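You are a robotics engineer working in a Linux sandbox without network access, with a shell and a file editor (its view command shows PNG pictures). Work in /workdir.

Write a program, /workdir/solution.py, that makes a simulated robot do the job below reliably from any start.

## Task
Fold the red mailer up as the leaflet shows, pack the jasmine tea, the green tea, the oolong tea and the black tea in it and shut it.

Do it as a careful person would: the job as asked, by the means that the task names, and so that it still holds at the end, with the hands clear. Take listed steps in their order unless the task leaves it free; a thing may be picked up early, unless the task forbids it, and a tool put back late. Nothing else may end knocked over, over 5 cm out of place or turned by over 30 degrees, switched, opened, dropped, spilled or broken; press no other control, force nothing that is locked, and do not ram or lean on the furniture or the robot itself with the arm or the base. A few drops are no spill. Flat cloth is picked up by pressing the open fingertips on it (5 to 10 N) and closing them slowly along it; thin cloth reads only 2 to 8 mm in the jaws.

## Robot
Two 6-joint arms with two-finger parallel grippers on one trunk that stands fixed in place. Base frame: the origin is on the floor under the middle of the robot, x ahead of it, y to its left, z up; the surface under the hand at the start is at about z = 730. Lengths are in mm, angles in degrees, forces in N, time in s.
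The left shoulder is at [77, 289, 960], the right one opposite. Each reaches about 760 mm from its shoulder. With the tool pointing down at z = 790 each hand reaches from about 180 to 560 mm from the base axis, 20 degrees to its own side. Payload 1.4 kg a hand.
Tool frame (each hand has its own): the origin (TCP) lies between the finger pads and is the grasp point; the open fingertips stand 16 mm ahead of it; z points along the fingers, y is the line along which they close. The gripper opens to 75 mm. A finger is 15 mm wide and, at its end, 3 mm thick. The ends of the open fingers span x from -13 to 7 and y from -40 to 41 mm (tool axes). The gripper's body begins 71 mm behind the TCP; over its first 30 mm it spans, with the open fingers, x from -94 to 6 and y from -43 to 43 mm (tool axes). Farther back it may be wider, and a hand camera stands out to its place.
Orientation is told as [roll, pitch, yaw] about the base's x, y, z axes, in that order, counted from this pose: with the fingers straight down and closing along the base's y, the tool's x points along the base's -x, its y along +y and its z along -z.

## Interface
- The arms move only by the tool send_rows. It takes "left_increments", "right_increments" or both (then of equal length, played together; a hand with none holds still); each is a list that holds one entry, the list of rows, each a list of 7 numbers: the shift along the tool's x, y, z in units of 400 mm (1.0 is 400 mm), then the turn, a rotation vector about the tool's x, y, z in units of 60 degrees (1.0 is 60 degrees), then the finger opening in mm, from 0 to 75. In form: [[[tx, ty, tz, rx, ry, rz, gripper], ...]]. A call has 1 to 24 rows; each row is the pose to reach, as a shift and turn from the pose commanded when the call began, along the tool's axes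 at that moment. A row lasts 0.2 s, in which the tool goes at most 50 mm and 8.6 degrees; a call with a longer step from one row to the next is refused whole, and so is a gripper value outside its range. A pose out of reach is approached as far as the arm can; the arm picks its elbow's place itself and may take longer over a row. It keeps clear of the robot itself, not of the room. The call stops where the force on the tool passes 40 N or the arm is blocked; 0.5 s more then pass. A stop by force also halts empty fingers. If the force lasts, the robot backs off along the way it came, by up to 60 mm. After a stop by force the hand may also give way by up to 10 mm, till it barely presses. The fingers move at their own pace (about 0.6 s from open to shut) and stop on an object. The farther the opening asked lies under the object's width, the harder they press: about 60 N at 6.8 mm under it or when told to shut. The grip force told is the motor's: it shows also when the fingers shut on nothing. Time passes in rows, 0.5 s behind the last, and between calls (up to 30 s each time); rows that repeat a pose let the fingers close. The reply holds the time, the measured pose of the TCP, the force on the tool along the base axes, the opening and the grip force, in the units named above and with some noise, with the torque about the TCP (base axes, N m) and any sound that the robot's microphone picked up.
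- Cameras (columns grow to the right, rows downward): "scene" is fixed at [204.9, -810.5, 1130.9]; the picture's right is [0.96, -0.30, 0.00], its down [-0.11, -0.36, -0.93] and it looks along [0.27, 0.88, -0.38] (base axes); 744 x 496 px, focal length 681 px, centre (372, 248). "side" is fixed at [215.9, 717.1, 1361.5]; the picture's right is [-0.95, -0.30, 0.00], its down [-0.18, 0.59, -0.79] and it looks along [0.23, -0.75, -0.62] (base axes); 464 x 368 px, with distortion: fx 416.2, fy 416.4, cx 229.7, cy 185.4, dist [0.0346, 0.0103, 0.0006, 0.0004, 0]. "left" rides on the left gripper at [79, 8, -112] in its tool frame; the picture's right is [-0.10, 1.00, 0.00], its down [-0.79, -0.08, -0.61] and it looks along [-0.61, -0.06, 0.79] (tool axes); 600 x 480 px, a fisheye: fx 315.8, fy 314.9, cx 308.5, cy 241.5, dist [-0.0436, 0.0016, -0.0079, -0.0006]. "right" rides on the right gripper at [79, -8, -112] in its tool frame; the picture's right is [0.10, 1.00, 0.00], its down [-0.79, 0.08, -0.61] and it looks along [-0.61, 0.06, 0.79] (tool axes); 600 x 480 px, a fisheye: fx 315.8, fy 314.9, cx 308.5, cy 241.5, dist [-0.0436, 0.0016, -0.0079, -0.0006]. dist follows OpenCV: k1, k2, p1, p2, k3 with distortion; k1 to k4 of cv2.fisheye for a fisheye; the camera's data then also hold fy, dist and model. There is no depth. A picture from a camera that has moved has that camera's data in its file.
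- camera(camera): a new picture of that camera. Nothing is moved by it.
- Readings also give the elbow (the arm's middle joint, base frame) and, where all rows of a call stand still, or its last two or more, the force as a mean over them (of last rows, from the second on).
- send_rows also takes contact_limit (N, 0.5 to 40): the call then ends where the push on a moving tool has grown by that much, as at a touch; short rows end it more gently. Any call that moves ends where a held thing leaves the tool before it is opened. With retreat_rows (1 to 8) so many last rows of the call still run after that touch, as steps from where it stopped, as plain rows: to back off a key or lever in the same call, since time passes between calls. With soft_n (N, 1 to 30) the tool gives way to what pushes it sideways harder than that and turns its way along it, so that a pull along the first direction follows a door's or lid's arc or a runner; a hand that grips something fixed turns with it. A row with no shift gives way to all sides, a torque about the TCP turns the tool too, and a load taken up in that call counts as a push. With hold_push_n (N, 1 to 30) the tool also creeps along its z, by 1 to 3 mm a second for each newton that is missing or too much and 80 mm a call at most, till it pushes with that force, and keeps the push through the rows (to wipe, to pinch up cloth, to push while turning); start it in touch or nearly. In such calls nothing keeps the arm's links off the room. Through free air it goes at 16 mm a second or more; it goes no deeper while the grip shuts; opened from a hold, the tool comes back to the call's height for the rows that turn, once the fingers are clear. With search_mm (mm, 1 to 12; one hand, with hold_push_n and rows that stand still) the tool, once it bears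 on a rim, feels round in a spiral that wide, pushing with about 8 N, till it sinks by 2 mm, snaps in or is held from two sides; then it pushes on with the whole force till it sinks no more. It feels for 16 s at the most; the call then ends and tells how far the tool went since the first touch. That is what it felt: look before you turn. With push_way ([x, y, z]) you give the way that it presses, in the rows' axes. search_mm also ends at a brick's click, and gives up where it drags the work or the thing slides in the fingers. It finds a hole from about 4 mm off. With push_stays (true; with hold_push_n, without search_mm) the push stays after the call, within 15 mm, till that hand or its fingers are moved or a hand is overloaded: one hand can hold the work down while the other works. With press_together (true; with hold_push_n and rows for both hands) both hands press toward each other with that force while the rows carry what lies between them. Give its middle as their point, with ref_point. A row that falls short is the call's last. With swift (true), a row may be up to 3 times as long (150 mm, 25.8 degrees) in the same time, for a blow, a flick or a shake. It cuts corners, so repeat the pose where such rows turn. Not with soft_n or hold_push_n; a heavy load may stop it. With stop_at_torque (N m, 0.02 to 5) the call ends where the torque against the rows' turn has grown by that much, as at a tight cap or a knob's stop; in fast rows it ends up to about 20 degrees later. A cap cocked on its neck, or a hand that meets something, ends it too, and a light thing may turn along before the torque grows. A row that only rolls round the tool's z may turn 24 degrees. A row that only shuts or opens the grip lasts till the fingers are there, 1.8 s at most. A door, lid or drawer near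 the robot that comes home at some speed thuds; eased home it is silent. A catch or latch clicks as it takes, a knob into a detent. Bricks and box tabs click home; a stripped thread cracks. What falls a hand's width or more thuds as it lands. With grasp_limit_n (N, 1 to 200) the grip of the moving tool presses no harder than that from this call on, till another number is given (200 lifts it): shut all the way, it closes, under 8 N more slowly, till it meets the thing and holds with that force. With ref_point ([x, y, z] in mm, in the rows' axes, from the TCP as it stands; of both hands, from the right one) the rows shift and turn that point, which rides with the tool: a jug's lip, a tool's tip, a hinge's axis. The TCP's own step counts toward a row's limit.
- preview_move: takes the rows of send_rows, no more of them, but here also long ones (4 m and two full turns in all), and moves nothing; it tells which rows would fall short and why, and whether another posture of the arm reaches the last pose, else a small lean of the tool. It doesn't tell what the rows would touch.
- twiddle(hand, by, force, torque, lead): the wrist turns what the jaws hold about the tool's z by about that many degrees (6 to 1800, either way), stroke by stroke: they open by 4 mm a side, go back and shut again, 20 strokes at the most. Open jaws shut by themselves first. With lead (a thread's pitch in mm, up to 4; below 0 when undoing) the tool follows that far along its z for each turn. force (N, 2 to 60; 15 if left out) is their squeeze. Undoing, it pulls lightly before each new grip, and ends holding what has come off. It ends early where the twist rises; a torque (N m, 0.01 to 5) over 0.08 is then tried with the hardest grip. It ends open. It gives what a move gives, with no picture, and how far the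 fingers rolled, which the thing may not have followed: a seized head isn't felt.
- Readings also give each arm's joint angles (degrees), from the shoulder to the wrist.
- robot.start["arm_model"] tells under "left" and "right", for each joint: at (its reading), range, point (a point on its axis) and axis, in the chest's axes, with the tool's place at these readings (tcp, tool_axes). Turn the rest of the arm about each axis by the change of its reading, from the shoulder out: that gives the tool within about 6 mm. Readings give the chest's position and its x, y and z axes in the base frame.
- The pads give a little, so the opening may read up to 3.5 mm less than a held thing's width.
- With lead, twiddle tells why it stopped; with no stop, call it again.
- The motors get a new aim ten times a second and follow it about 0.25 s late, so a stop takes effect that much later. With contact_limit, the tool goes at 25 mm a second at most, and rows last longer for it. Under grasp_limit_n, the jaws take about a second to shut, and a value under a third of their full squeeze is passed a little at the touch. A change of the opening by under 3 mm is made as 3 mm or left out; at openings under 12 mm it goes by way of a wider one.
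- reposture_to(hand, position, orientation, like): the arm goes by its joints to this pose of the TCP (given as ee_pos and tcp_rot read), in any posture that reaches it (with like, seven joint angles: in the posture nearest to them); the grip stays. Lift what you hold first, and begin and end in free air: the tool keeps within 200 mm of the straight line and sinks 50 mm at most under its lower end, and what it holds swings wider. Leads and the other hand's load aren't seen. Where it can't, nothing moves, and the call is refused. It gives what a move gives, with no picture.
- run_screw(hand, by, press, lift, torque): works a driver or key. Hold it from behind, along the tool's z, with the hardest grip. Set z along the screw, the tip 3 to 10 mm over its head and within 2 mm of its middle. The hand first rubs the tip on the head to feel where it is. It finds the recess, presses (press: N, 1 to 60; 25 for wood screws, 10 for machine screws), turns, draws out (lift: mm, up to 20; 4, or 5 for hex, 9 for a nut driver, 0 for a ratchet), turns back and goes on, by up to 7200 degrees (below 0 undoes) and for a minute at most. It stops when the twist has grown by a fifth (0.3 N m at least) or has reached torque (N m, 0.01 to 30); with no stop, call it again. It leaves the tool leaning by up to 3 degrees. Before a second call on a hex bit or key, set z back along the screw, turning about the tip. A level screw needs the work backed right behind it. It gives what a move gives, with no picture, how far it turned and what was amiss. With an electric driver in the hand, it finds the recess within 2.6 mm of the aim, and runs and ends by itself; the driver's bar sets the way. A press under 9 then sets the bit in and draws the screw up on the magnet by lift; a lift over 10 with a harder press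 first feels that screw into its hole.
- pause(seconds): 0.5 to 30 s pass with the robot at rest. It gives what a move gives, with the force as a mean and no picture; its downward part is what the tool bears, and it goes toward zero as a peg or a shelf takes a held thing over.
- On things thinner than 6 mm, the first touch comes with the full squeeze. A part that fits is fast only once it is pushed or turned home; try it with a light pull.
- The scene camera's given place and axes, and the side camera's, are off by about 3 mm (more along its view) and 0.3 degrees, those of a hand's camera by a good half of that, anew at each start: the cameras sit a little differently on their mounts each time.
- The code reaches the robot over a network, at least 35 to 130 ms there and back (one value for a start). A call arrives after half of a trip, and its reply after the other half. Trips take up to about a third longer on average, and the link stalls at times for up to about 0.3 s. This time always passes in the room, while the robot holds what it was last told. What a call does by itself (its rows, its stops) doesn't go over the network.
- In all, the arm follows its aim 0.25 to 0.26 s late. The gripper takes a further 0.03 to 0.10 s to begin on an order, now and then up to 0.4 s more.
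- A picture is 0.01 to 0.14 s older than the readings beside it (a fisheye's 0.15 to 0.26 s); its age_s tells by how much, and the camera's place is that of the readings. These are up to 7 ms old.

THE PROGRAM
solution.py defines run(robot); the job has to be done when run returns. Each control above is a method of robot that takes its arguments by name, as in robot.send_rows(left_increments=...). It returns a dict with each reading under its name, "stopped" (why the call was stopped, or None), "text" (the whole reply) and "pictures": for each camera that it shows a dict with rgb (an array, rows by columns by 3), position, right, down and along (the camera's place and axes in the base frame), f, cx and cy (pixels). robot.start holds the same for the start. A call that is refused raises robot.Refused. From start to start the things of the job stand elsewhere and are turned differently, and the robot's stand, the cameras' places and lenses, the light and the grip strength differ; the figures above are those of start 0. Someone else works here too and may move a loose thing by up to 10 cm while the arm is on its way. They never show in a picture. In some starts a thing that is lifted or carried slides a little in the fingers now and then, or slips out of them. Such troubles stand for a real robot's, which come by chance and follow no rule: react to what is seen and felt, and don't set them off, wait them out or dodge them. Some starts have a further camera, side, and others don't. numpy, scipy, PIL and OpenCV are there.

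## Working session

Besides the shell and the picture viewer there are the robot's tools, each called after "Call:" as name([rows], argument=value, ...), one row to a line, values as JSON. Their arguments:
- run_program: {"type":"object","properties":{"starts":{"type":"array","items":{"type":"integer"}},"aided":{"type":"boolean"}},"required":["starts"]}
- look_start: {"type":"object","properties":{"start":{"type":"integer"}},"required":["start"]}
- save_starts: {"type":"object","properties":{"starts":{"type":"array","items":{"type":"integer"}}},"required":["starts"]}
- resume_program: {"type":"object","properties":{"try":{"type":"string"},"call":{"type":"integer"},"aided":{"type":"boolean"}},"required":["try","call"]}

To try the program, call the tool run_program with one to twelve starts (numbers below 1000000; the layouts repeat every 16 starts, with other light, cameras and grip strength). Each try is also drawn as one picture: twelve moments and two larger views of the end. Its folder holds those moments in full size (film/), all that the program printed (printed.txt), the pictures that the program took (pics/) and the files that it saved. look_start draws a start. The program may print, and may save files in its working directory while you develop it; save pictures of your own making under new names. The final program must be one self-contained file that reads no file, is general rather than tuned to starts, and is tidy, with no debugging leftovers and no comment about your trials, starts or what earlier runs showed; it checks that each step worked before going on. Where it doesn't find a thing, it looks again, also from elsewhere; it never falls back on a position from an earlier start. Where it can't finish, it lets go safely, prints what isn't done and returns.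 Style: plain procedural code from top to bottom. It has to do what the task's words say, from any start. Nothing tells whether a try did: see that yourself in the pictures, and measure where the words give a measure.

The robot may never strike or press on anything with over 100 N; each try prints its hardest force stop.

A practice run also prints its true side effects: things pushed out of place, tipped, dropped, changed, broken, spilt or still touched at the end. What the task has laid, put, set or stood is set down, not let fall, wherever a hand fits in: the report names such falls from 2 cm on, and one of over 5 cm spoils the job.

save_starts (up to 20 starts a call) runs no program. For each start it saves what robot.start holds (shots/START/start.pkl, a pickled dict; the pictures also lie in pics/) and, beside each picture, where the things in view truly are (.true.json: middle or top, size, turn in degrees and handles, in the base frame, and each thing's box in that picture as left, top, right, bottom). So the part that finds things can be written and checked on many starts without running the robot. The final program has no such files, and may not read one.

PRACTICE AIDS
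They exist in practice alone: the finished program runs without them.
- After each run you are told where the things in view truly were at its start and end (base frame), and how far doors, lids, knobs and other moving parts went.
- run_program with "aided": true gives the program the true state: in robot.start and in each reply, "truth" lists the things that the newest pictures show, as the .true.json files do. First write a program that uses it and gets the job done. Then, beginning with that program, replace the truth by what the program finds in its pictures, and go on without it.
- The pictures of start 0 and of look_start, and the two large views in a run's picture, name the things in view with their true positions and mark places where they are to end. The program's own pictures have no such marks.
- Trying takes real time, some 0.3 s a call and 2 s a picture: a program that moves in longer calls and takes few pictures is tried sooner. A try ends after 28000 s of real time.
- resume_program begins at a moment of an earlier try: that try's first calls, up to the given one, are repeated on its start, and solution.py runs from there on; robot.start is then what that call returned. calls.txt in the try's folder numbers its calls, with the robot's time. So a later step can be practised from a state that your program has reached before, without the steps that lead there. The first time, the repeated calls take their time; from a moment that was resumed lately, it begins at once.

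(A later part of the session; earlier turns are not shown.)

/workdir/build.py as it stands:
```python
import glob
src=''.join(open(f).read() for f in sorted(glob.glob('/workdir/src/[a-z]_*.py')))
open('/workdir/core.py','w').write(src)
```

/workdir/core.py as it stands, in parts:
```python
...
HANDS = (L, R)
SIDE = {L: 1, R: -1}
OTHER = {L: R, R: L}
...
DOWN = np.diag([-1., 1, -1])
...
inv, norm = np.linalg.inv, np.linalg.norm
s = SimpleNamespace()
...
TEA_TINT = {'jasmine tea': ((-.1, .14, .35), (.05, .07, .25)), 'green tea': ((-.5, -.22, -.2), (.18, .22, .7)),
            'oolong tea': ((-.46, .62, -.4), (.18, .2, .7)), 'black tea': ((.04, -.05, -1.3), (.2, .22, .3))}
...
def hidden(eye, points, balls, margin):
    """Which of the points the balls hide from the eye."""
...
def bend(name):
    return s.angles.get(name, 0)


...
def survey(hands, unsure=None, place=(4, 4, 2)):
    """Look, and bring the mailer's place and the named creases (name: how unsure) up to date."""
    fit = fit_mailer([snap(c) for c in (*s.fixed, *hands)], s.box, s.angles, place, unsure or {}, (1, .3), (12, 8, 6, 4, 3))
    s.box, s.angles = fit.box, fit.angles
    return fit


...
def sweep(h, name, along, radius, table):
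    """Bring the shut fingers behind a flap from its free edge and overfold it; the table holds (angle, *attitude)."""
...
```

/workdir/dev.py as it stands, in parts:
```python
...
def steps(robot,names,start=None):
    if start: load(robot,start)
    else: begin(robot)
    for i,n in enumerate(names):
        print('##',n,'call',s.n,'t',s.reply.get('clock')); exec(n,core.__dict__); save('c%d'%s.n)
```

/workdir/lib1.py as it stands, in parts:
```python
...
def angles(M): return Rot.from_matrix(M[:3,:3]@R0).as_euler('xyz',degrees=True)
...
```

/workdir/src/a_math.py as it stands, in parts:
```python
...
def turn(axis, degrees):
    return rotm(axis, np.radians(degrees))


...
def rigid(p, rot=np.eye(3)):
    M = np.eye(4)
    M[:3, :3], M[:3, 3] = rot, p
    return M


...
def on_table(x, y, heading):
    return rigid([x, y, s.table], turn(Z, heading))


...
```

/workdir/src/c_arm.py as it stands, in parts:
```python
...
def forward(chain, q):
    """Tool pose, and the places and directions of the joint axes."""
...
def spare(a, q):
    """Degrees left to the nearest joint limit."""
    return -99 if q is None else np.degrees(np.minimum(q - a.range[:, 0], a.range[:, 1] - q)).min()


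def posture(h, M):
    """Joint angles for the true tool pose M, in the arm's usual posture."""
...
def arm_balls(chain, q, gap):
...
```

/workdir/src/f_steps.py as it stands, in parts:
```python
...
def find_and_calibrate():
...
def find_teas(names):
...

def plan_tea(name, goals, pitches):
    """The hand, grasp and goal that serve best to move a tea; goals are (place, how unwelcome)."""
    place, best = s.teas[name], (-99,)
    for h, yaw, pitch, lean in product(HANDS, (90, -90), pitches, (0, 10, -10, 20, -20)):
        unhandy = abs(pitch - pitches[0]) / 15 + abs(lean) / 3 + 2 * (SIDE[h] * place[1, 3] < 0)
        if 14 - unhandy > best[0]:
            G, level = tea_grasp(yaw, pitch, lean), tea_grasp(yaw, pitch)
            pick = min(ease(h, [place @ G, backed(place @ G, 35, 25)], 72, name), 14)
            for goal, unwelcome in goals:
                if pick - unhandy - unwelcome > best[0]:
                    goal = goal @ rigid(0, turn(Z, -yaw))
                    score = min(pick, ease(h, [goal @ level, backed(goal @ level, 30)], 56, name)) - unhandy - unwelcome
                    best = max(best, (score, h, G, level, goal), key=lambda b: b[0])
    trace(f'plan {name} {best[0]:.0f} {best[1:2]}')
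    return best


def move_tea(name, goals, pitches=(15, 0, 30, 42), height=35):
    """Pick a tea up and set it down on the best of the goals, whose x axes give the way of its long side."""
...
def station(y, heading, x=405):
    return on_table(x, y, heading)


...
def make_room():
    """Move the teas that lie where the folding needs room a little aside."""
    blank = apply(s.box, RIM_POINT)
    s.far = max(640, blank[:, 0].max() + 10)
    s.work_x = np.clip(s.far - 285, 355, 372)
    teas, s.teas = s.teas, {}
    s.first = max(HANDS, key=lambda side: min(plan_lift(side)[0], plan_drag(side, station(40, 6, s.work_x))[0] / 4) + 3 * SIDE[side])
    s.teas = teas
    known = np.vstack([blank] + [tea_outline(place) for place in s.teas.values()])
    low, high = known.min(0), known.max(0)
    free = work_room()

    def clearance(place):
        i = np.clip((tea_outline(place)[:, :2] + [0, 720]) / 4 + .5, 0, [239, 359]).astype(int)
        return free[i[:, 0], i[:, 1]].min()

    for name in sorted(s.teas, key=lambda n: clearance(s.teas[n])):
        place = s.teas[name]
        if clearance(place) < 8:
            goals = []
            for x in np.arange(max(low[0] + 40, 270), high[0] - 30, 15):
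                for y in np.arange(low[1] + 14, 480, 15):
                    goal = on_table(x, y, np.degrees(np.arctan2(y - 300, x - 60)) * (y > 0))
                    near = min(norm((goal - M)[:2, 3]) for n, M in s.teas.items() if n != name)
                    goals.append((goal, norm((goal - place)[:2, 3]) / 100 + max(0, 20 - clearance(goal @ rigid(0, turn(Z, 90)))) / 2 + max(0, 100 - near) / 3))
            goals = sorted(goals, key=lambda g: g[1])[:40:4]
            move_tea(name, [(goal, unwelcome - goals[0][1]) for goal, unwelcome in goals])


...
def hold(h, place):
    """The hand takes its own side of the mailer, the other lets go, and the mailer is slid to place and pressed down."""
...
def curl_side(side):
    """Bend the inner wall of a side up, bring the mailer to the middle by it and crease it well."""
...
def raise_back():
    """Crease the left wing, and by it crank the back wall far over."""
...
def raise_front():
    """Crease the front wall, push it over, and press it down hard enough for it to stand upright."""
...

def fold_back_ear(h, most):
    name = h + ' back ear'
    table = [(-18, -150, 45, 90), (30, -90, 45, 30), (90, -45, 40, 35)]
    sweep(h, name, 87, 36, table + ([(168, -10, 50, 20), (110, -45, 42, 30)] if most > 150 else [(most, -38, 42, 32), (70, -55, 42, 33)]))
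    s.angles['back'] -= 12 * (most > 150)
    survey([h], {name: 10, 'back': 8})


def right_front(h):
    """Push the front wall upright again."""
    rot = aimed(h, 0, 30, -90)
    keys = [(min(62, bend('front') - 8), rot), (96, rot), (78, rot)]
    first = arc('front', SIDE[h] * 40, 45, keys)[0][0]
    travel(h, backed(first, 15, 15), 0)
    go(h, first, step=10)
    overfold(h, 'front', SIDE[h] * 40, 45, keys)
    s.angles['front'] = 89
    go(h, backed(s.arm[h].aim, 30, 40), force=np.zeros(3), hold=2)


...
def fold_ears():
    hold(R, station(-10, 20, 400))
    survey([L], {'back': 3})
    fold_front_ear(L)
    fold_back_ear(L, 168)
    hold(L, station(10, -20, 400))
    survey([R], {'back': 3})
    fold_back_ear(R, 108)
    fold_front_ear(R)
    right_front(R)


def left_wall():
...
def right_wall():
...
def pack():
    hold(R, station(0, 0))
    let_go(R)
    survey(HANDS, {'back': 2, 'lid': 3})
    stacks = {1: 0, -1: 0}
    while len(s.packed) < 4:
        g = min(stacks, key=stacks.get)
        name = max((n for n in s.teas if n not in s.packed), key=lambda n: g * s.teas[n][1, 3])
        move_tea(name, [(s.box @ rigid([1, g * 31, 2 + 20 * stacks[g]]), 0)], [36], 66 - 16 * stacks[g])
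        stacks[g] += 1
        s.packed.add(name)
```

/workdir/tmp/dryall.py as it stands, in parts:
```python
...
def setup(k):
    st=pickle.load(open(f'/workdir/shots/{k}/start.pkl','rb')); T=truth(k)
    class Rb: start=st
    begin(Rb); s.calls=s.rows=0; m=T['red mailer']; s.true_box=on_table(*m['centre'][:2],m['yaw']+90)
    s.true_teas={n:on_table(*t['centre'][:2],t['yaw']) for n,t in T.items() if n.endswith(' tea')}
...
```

```bash
cd /workdir && python - <<'EOF'
p='/workdir/src/f_steps.py'; t=open(p).read()
t=t.replace("""        move_tea(name, [(s.box @ rigid([1, g * 31, 2 + 20 * stacks[g]]), 0)], [36], 66 - 16 * stacks[g])
""","""        slot = [(s.box @ rigid([1, g * 31, 2 + 20 * stacks[g]]), 0)]
        if plan_tea(name, slot, [36])[0] < 6:
            spots = [on_table(x, np.sign(s.teas[name][1, 3]) * y, 0) for x in (380, 440, 500) for y in (200, 260)]
            move_tea(name, [(spot, crowding(name, spot)) for spot in spots])
        move_tea(name, slot, [36], 66 - 16 * stacks[g])
""")
t=t.replace("""                    near = min(norm((goal - M)[:2, 3]) for n, M in s.teas.items() if n != name)
""","").replace(" + max(0, 100 - near) / 3))"," + crowding(name, goal)))")
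t=t.replace("def plan_tea(","""def crowding(name, place):
    \"\"\"How unwelcome a place is for a tea because of the other teas.\"\"\"
    return sum(max(0, 100 - norm((place - M)[:2, 3])) / 3 for n, M in s.teas.items() if n != name)


def plan_tea(""")
t=t.replace("table = [(-18, -150, 45, 90), (30, -90, 45, 30)","table = [(-18, -125, 40, 60), (30, -90, 45, 30)")
open(p,'w').write(t)
EOF
python build.py; cd tmp; python dryall.py 11 1 8 | sed 's/lift [a-z]* [a-z]* 14|//g; s/take [a-z]* [a-z]* 5[78] 1.0 1.0//g; s/plan //g' | tr -d "()',"; cd ..; cat > solution.py <<'EOF'
import sys; sys.path.insert(0,'/workdir')
from dev import *
@guarded
def run(robot):
    s.mute=[]
    steps(robot,['find_and_calibrate()','find_teas(TEA_TINT)','make_room()','curl_side(s.first)','curl_side(OTHER[s.first])','raise_back()','raise_front()','fold_ears()','left_wall()','right_wall()','pack()'])
EOF
```

```text
== 1 348 calls 2421 rows 15s x 355 green 14 right|oolong 14 left|||jasmine 1 left|jasmine 14 left|jasmine 14 left|green 0 right|green 14 right|green 12 right|oolong 7 left|oolong 7 left|black 12 right|black 12 right
     fold_ears>fold_back_ear>sweep:1441 r {black: -8 table: -3}
     left_wall>roll_side:1452 l {maile: -14}
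     right_wall>roll_side:1461 r {maile: -14}
== 8 350 calls 2465 rows 15s x 355 jasmine 14 left|green 13 right|||jasmine 14 left|jasmine 14 left|green -22 right|green 13 right|green 12 right|oolong -22 left|oolong 13 left|oolong 14 left|black 12 right|black 12 right
     find_and_calibrate>park>travel:1040 l {j4: 8}
     fold_ears>fold_back_ear>sweep:1441 r {black: -4 table: -3}
     left_wall>roll_side:1452 l {maile: -14}
     right_wall>roll_side:1461 r {maile: -14}
```

```bash
cd /workdir && python - <<'EOF'
p='/workdir/src/f_steps.py'; t=open(p).read()
a=t.index('def fold_back_ear'); b=t.index('def right_front')
t=t[:a]+'''def fold_back_ear(h, table):
    name = h + ' back ear'
    sweep(h, name, 87, 36, table)
    s.angles['back'] -= 12 * (bend(name) > 70)
    survey([h], {name: 10, 'back': 8})


'''+t[b:]
t=t.replace("fold_back_ear(L, 168)","fold_back_ear(L, [(-18, -150, 45, 90), (30, -90, 45, 30), (90, -45, 40, 35), (168, -10, 50, 20), (110, -45, 42, 30)])")
t=t.replace("fold_back_ear(R, 108)","fold_back_ear(R, [(-20, -100, 30, 70), (30, -75, 40, 40), (90, -60, 40, 20), (112, -55, 40, 17), (70, -62, 40, 25)])")
t=t.replace("hold(L, station(10, -20, 400))","hold(L, station(30, -15))")
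open(p,'w').write(t)
EOF
python build.py; cd tmp; python dryall.py 9 1 8 | sed 's/lift [a-z]* [a-z]* 14|//g; s/take [a-z]* [a-z]* 5[78] 1.0 1.0//g; s/plan //g' | tr -d "()',"
```

```text
== 1 235 calls 1602 rows 8s x 355 green 14 right|oolong 14 left||
     fold_ears>fold_back_ear>sweep:1437 l {j4: 8}
     fold_ears>fold_back_ear>sweep:1440 r {black: -4}
     left_wall>roll_side:1451 l {maile: -14}
== 8 237 calls 1634 rows 8s x 355 jasmine 14 left|green 13 right||
     find_and_calibrate>park>travel:1040 l {j4: 8}
     fold_ears>fold_back_ear>sweep:1437 l {j4: 8}
     left_wall>roll_side:1451 l {maile: -14}
```

Call:
run_program(starts=[6], aided=true)

```text
start 6: the program ran to its end; ended at 76 s after 49 calls; force stops 0; side effects: tea jasmine is still touched; picture: runs/085_start6/film.png
truly, at the start (base frame, mm): red mailer middle [377.0, -31.0, 731.0], turned -88.0 degrees; jasmine tea middle [469.0, 258.0, 740.0], turned -90.0 degrees; red mailer inside top [381.0, -31.0, 732.0], turned -88.0 degrees; green tea middle [577.0, -320.0, 740.0], turned -141.0 degrees; oolong tea middle [625.0, 261.0, 740.0], turned 128.0 degrees; black tea middle [279.0, -320.0, 740.0], turned -158.0 degrees; red mailer right outer wall middle [381.0, -153.0, 731.0], turned to -0.0 degrees (shut 90.0, open 0.0); red mailer right wall top middle [382.0, -185.0, 731.0], turned to 0.0 degrees (shut 90.0, open 0.0); red mailer right front ear middle [296.0, -148.0, 731.0], turned to -0.0 degrees (shut 90.0, open 0.0); red mailer right inner wall middle [383.0, -216.0, 731.0], turned to 0.0 degrees (shut 90.0, open 0.0); red mailer left front ear middle [289.0, 80.0, 731.0], turned to -0.0 degrees (shut 90.0, open 0.0); red mailer right back ear middle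 [464.0, -142.0, 731.0], turned to 0.0 degrees (shut 90.0, open 0.0); red mailer front wall middle [291.0, -34.0, 731.0], turned to 0.0 degrees (shut 90.0, open 0.0); red mailer left outer wall middle [373.0, 90.0, 731.0], turned to -0.0 degrees (shut 90.0, open 0.0); red mailer left wall top middle [371.0, 122.0, 731.0], turned to 0.0 degrees (shut 90.0, open 0.0); red mailer back wall middle [462.0, -28.0, 731.0], turned to -0.0 degrees (shut 90.0, open 0.0)
truly, at the end (base frame, mm): red mailer middle [377.0, -31.0, 731.0], turned -88.0 degrees; jasmine tea middle [469.0, 258.0, 740.0], turned -90.0 degrees; red mailer inside top [381.0, -31.0, 732.0], turned -88.0 degrees; green tea middle [577.0, -320.0, 740.0], turned -141.0 degrees; oolong tea middle [625.0, 261.0, 740.0], turned 128.0 degrees; black tea middle [279.0, -320.0, 740.0], turned -158.0 degrees; red mailer left inner wall middle [370.0, 154.0, 731.0], turned to 0.0 degrees (shut 90.0, open 0.0); red mailer left wall top middle [371.0, 122.0, 731.0], turned to 0.0 degrees (shut 90.0, open 0.0); red mailer left back ear middle [457.0, 85.0, 731.0], turned to 0.0 degrees (shut 90.0, open 0.0); red mailer left outer wall middle [373.0, 90.0, 731.0], turned to -0.0 degrees (shut 90.0, open 0.0); red mailer left lid wing middle [544.0, 78.0, 731.0], turned to 0.0 degrees (shut 90.0, open 0.0); red mailer left front ear middle [289.0, 80.0, 731.0], turned to -0.0 degrees (shut 90.0, open 0.0); red mailer right inner wall middle [383.0, -216.0, 731.0], turned to 0.0 degrees (shut 90.0, open 0.0); red mailer back wall middle [462.0, -28.0, 731.0], turned to -0.0 degrees (shut 90.0, open 0.0); red mailer right wall top middle [382.0, -185.0, 731.0], turned to 0.0 degrees (shut 90.0, open 0.0); red mailer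 lid middle [546.0, -26.0, 731.0], turned to -0.0 degrees (shut 90.0, open 0.0)
truly, parts that move: red mailer right outer wall turns from 90 (shut) to 0 (open) degrees: -0 at the start, -0 to -0 on the way, -0 at the end; red mailer right wall top turns from 90 (shut) to 0 (open) degrees: 0 at the start, 0 to 0 on the way, 0 at the end; red mailer right front ear turns from 90 (shut) to 0 (open) degrees: -0 at the start, -0 to -0 on the way, -0 at the end; red mailer right inner wall turns from 90 (shut) to 0 (open) degrees: 0 at the start, 0 to 0 on the way, 0 at the end; red mailer left front ear turns from 90 (shut) to 0 (open) degrees: -0 at the start, -0 to -0 on the way, -0 at the end; red mailer right back ear turns from 90 (shut) to 0 (open) degrees: 0 at the start, 0 to 0 on the way, 0 at the end; red mailer front wall turns from 90 (shut) to 0 (open) degrees: 0 at the start, 0 to 0 on the way, 0 at the end; red mailer left outer wall turns from 90 (shut) to 0 (open) degrees: -0 at the start, -0 to -0 on the way, -0 at the end
## find_and_calibrate() call 2 t 1.6
calibrated 13 1.3 [381.3 -31.4 729.3] 2.0 T 377 -31 2  
CHECKPOINT c34 call 34
## find_teas(TEA_TINT) call 34 t 55.4
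jasmine tea [471. 258.] 90 0.85 T 377 -31 2  
green tea [ 579. -314.] 40 0.73 T 377 -31 2  
oolong tea [626. 260.] 125 0.82 T 377 -31 2  
black tea [ 285. -320.] 21 0.69 T 377 -31 2  
CHECKPOINT c42 call 42
## make_room() call 42 t 68.1
plan jasmine tea 14 ('left',) T 377 -31 2  
close jasmine tea [472. 260.] 90 0.82 2 T 377 -31 2  
ERR the left hand has missed the jasmine tea [('run', 6), ('steps', 88), ('<module>', 1), ('make_room', 1181), ('move_tea', 1117)]
end T 377 -31 2
```

```bash
cd /workdir && tail -7 runs/085_start6/calls.txt | cut -c1-260; grep -n "def grip" -A4 src/e_job.py
```

```text
43 71.4 s send_rows
44 71.5 s camera
45 74.0 s send_rows
46 75.3 s send_rows
47 75.3 s camera
48 75.4 s camera
49 75.5 s camera
22:def grip(h, force):
23-    go(h, s.arm[h].aim, gap=[0], hold=2, grasp_limit_n=force)
24-    return opening(h)
25-
26-
```

View /workdir/runs/085_start6/film.png

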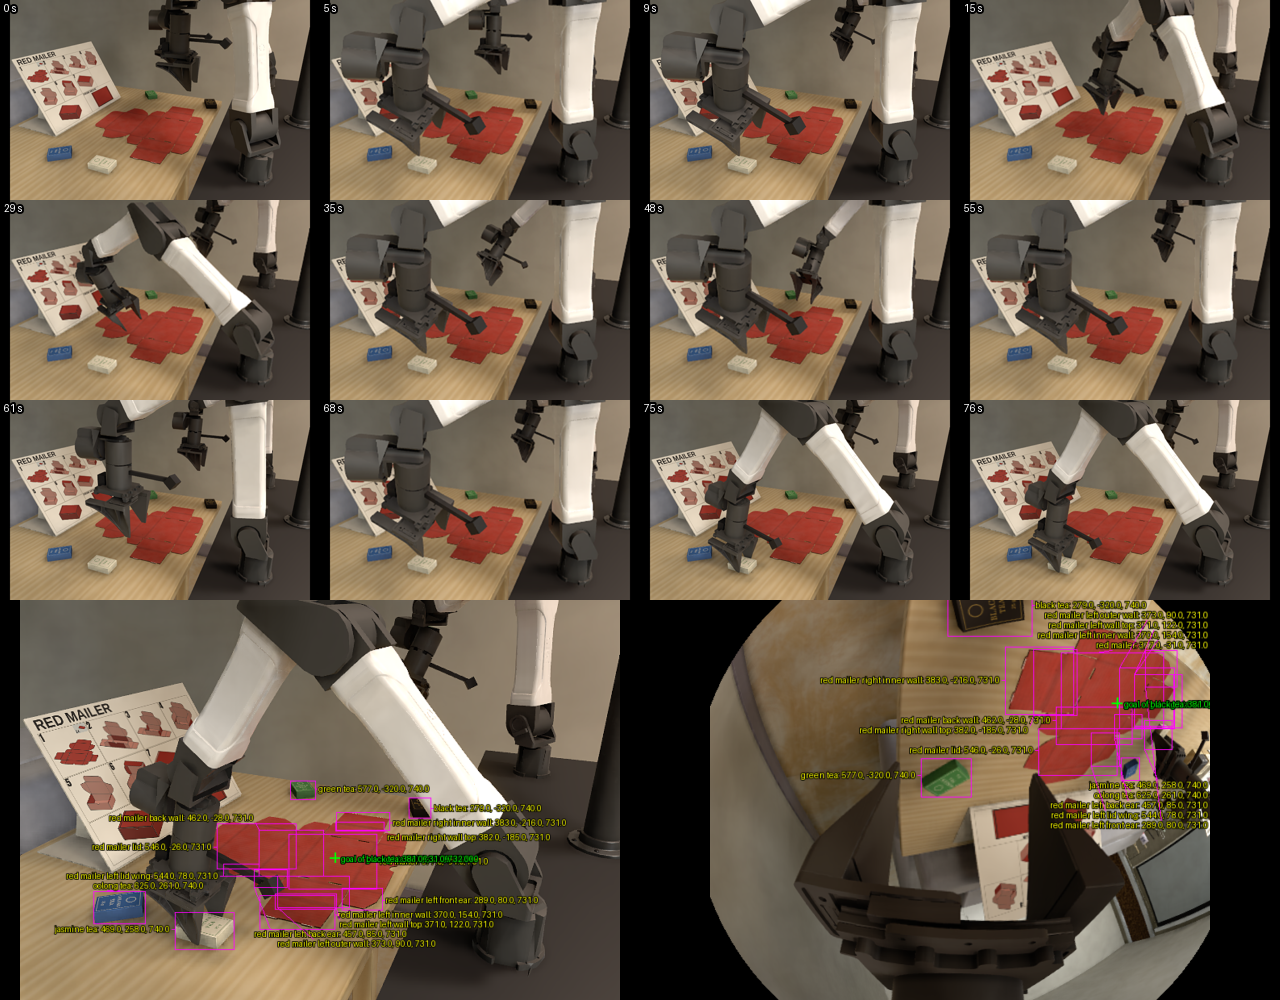

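```bash
cd /workdir/tmp; cat > t9.py <<'EOF'
from dryall import *
pts=np.array([(x,y,z) for x in (300,370,440,510,580) for y in (-200,-100,0,100,200) for z in (735,790)],float)
c=[(340,390,930,20,20),(330,230,1000,20,10),(330,200,1020,25,10),(400,260,1040,30,20),(300,260,1000,15,20),(450,330,1050,40,20),(480,450,850,20,20),(280,220,1040,25,0),(350,300,1080,40,20),(330,250,1060,35,10)]
out=np.zeros((len(c),16,2)); sp=np.zeros(len(c))
for k in range(16):
    setup(k)
    for i,(x,y,z,p,l) in enumerate(c):
        B=[]
        for h in HANDS:
            q=posture(h,rigid([x,SIDE[h]*y,z],turn(Y,-p)@turn(X,-SIDE[h]*l)@DOWN)); sp[i]=spare(s.arm[h],q)
            B.append(arm_balls(s.arm[h].true,q,40)); P=forward(s.arm[h].true,q)[1]
            B.append([(*(P[1]+(P[2]-P[1])*t),40) for t in np.linspace(0,1,6)])
        for j,cam in enumerate(('scene','side')): out[i,k,j]=hidden(s.fixed[cam][:3,3],pts,np.vstack(B),0).mean()
for i in range(len(c)): print(c[i],int(sp[i]),(out[i].mean(0)*100).round(),(out[i].max(0)*100).round())
print([tuple(s.fixed['side'][:3,3].round().astype(int).tolist()) for k in range(16) if not setup(k)])
EOF
python t9.py
```

```text
(340, 390, 930, 20, 20) 32 [39. 28.] [78. 94.]
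(330, 230, 1000, 20, 10) 29 [ 2. 18.] [ 8. 76.]
(330, 200, 1020, 25, 10) 30 [ 0. 14.] [ 8. 62.]
(400, 260, 1040, 30, 20) 31 [ 1. 18.] [ 8. 76.]
(300, 260, 1000, 15, 20) 22 [ 2. 22.] [10. 72.]
(450, 330, 1050, 40, 20) 38 [ 1. 18.] [ 8. 78.]
(480, 450, 850, 20, 20) 35 [23. 27.] [78. 90.]
(280, 220, 1040, 25, 0) 19 [ 0. 12.] [ 8. 62.]
(350, 300, 1080, 40, 20) 29 [ 1. 15.] [ 8. 80.]
(330, 250, 1060, 35, 10) 30 [ 1. 13.] [ 8. 72.]
[(216, 717, 1362), (266, -708, 1320), (1046, -151, 1605), (-303, 970, 2074), (1239, 374, 1651), (950, 487, 1484), (-520, 1608, 2013), (1058, 246, 1604), (59, 678, 1318), (788, -521, 1590), (1017, -24, 1540), (-212, -942, 1620), (277, 517, 1630), (897, -402, 1570), (858, -303, 1630), (804, -417, 1569)]
```

```bash
cd /workdir; wc -l src/*.py dev.py; cat src/a_math.py src/b_model.py
```

```text
   92 src/a_math.py
   91 src/b_model.py
  380 src/c_arm.py
  281 src/d_see.py
  188 src/e_job.py
  445 src/f_steps.py
   88 dev.py
 1565 total
import re
from itertools import product
from types import SimpleNamespace

import cv2
import numpy as np
from scipy.optimize import least_squares
from scipy.spatial.transform import Rotation

L, R = 'left', 'right'
HANDS = (L, R)
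SIDE = {L: 1, R: -1}
OTHER = {L: R, R: L}
X, Y, Z = np.eye(3)
DOWN = np.diag([-1., 1, -1])
TIP = (2, 0, 16)
inv, norm = np.linalg.inv, np.linalg.norm
s = SimpleNamespace()


class Trouble(Exception):
    """A move could not be made as planned."""


# ---------------------------------------------------------------- poses

def rotm(axis, angle):
    K = np.array([[0, -axis[2], axis[1]], [axis[2], 0, -axis[0]], [-axis[1], axis[0], 0]])
    return np.eye(3) + np.sin(angle) * K + (1 - np.cos(angle)) * K @ K


def turn(axis, degrees):
    return rotm(axis, np.radians(degrees))


def rotvec(M):
    v = np.array([M[2, 1] - M[1, 2], M[0, 2] - M[2, 0], M[1, 0] - M[0, 1]]) / 2
    n = norm(v)
    return v if n < 1e-9 else v / n * np.arctan2(n, (np.trace(M[:3, :3]) - 1) / 2)


def unrotvec(v):
    n = norm(v)
    return rotm(v / n, n) if n > 1e-12 else np.eye(3)


def rigid(p, rot=np.eye(3)):
    M = np.eye(4)
    M[:3, :3], M[:3, 3] = rot, p
    return M


def twist(x):
    return rigid(x[:3], unrotvec(x[3:]))


def square(rot):
    U, _, V = np.linalg.svd(rot)
    return U @ V


def apply(M, points):
    return np.asarray(points, float) @ M[:3, :3].T + M[:3, 3]


def between(A, B, t):
    return rigid(A[:3, 3] + (B[:3, 3] - A[:3, 3]) * t, A[:3, :3] @ unrotvec(rotvec(A[:3, :3].T @ B[:3, :3]) * t))


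def apart(A, B):
    return norm(A[:3, 3] - B[:3, 3]), np.degrees(norm(rotvec(A[:3, :3].T @ B[:3, :3])))


def on_table(x, y, heading):
    return rigid([x, y, s.table], turn(Z, heading))


def heading(M):
    return np.degrees(np.arctan2(M[1, 0], M[0, 0]))


def wrap(degrees, period=360):
    return (degrees + period / 2) % period - period / 2


def cos(degrees):
    return np.cos(np.radians(degrees))


def sin(degrees):
    return np.sin(np.radians(degrees))


# ---------------------------------------------------------------- the mailer
# Its frame has the origin under the middle of the floor, x toward the lid and z up.
# A panel is (parent, point of its crease, direction away from the crease, outline when flat).

def mailer_panels():
    def whole(half):
        return half + [(u, -v) for u, v in half[::-1]]

    panels = {
        'floor': (None, None, None, whole([(-56, 92), (56, 92)])),
        'front': ('floor', (-56, 0), (-1, 0), whole([(-56, 90), (-114.5, 90), (-114.5, 10), (-111.5, 7), (-104.5, 2)])),
        'back': ('floor', (56, 0), (1, 0), whole([(56, 90), (114.7, 90)])),
        'lid': ('back', (114.7, 0), (1, 0), whole([(114.7, 83.3), (224, 83.3)])),
        'tuck': ('lid', (224, 0), (1, 0), whole([(224, 78.5), (258, 78.5), (265, 77), (272, 72.5), (276, 66), (277.5, 58)]))}
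    ear = [(59, 89), (112.5, 89), (111, 116), (97, 141.3), (62, 141.3), (59, 138)]
    wing = [(118.5, 82), (120, 93), (125, 103), (135, 114), (148, 123.5), (163, 132.5), (202.5, 132.5), (218.5, 84), (218.5, 82)]
    for side, g in SIDE.items():
        for name, parent, crease, outline in (
                ('front ear', 'front', 89, [(-u, v) for u, v in ear]),
                ('back ear', 'back', 89, ear),
                ('outer', 'floor', 92, [(-57, 92), (57, 92), (57, 150.5), (-57, 150.5)]),
                ('top', side + ' outer', 150.5, [(-55, 150.5), (55, 150.5), (55, 156.3), (-55, 156.3)]),
                ('inner', side + ' top', 156.3, [(-53.5, 156.3), (53.5, 156.3), (50.7, 213.3), (-50.7, 213.3)]),
                ('wing', 'lid', 82, wing)):
            panels[f'{side} {name}'] = (parent, (0, g * crease), (0, g), [(u, g * v) for u, v in outline])
    return panels


def flat_maps():
    """Maps of the flat blank, a pixel to the mm: which panel lies there, and how far each panel is."""
    label = np.full((900, 900), 255, np.uint8)
    far = []
    for k, panel in enumerate(PANELS.values()):
        mask = np.zeros((900, 900), np.uint8)
        cv2.fillPoly(mask, [np.int32((np.array(panel[3])[:, ::-1] + 450) * 16)], 1, shift=4)
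        label[mask > 0] = k
        far.append(cv2.distanceTransform(1 - mask, cv2.DIST_L2, 5))
    return label, np.array(far)


def rim_points():
    """Points round every panel: panel number, place, outward normal, and whether the card is cut there."""
    out = []
    for k, panel in enumerate(PANELS.values()):
        A = np.array(panel[3], float)
        B = np.roll(A, -1, 0)
        sense = np.sign((A[:, 0] * B[:, 1] - A[:, 1] * B[:, 0]).sum())
        for a, b in zip(A, B):
            count = int(norm(b - a) / 5)
            n = np.array([b[1] - a[1], a[0] - b[0]]) * sense / norm(b - a)
            for t in (np.arange(count) + .5) / max(count, 1):
                p = a + (b - a) * t
                out.append([k, *p, 1, *n, 0, LABEL[tuple(np.int32(p + n * 1.4 + 450.5))] in (255, k)])
    out = np.array(out)
    return out[:, 0].astype(int), out[:, 1:4], out[:, 4:7], out[:, 7] > 0


PANELS = mailer_panels()
NAMES = list(PANELS)
LABEL, FAR = flat_maps()
RIM_PANEL, RIM_POINT, RIM_NORMAL, RIM_CUT = rim_points()
CREASE = dict(front=1.6, back=1.6, lid=1.5, tuck=1.4, ear=.47, wing=.9, outer=1)  # N mm to the degree
TEA = np.array([46., 70, 20])
# Colours as tint() gives them, counted from the table's: mean and spread.
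TABLE_TINT = (0, 0, -.1), (.04, .055, .25)
TEA_TINT = {'jasmine tea': ((-.1, .14, .35), (.05, .07, .25)), 'green tea': ((-.5, -.22, -.2), (.18, .22, .7)),
            'oolong tea': ((-.46, .62, -.4), (.18, .2, .7)), 'black tea': ((.04, -.05, -1.3), (.2, .22, .3))}


def folded(angles):
    """For each panel the transform from the flat blank to where these crease angles put it."""
    out = {}
    for name, (parent, p, d, _) in PANELS.items():
        out[name] = out[parent] if parent else np.eye(4)
        if parent and angles.get(name):
            rot, p = turn([d[1], -d[0], 0], angles[name]), np.array([*p, 1.])
            out[name] = out[parent] @ rigid(p - rot @ p, rot)
    return np.array(list(out.values()))


def carried(name, angles):
    return folded(angles)[NAMES.index(name)]


def card_distance(points, folds):
    """Distance from each point (mailer frame) to each panel."""
    q = (points[None] - folds[:, None, :3, 3]) @ folds[:, :3, :3]
    i = np.clip(q[..., :2] + 450.5, 0, 899).astype(int)
    return np.hypot(FAR[np.arange(len(folds))[:, None], i[..., 0], i[..., 1]], q[..., 2] - 1) - 1
```

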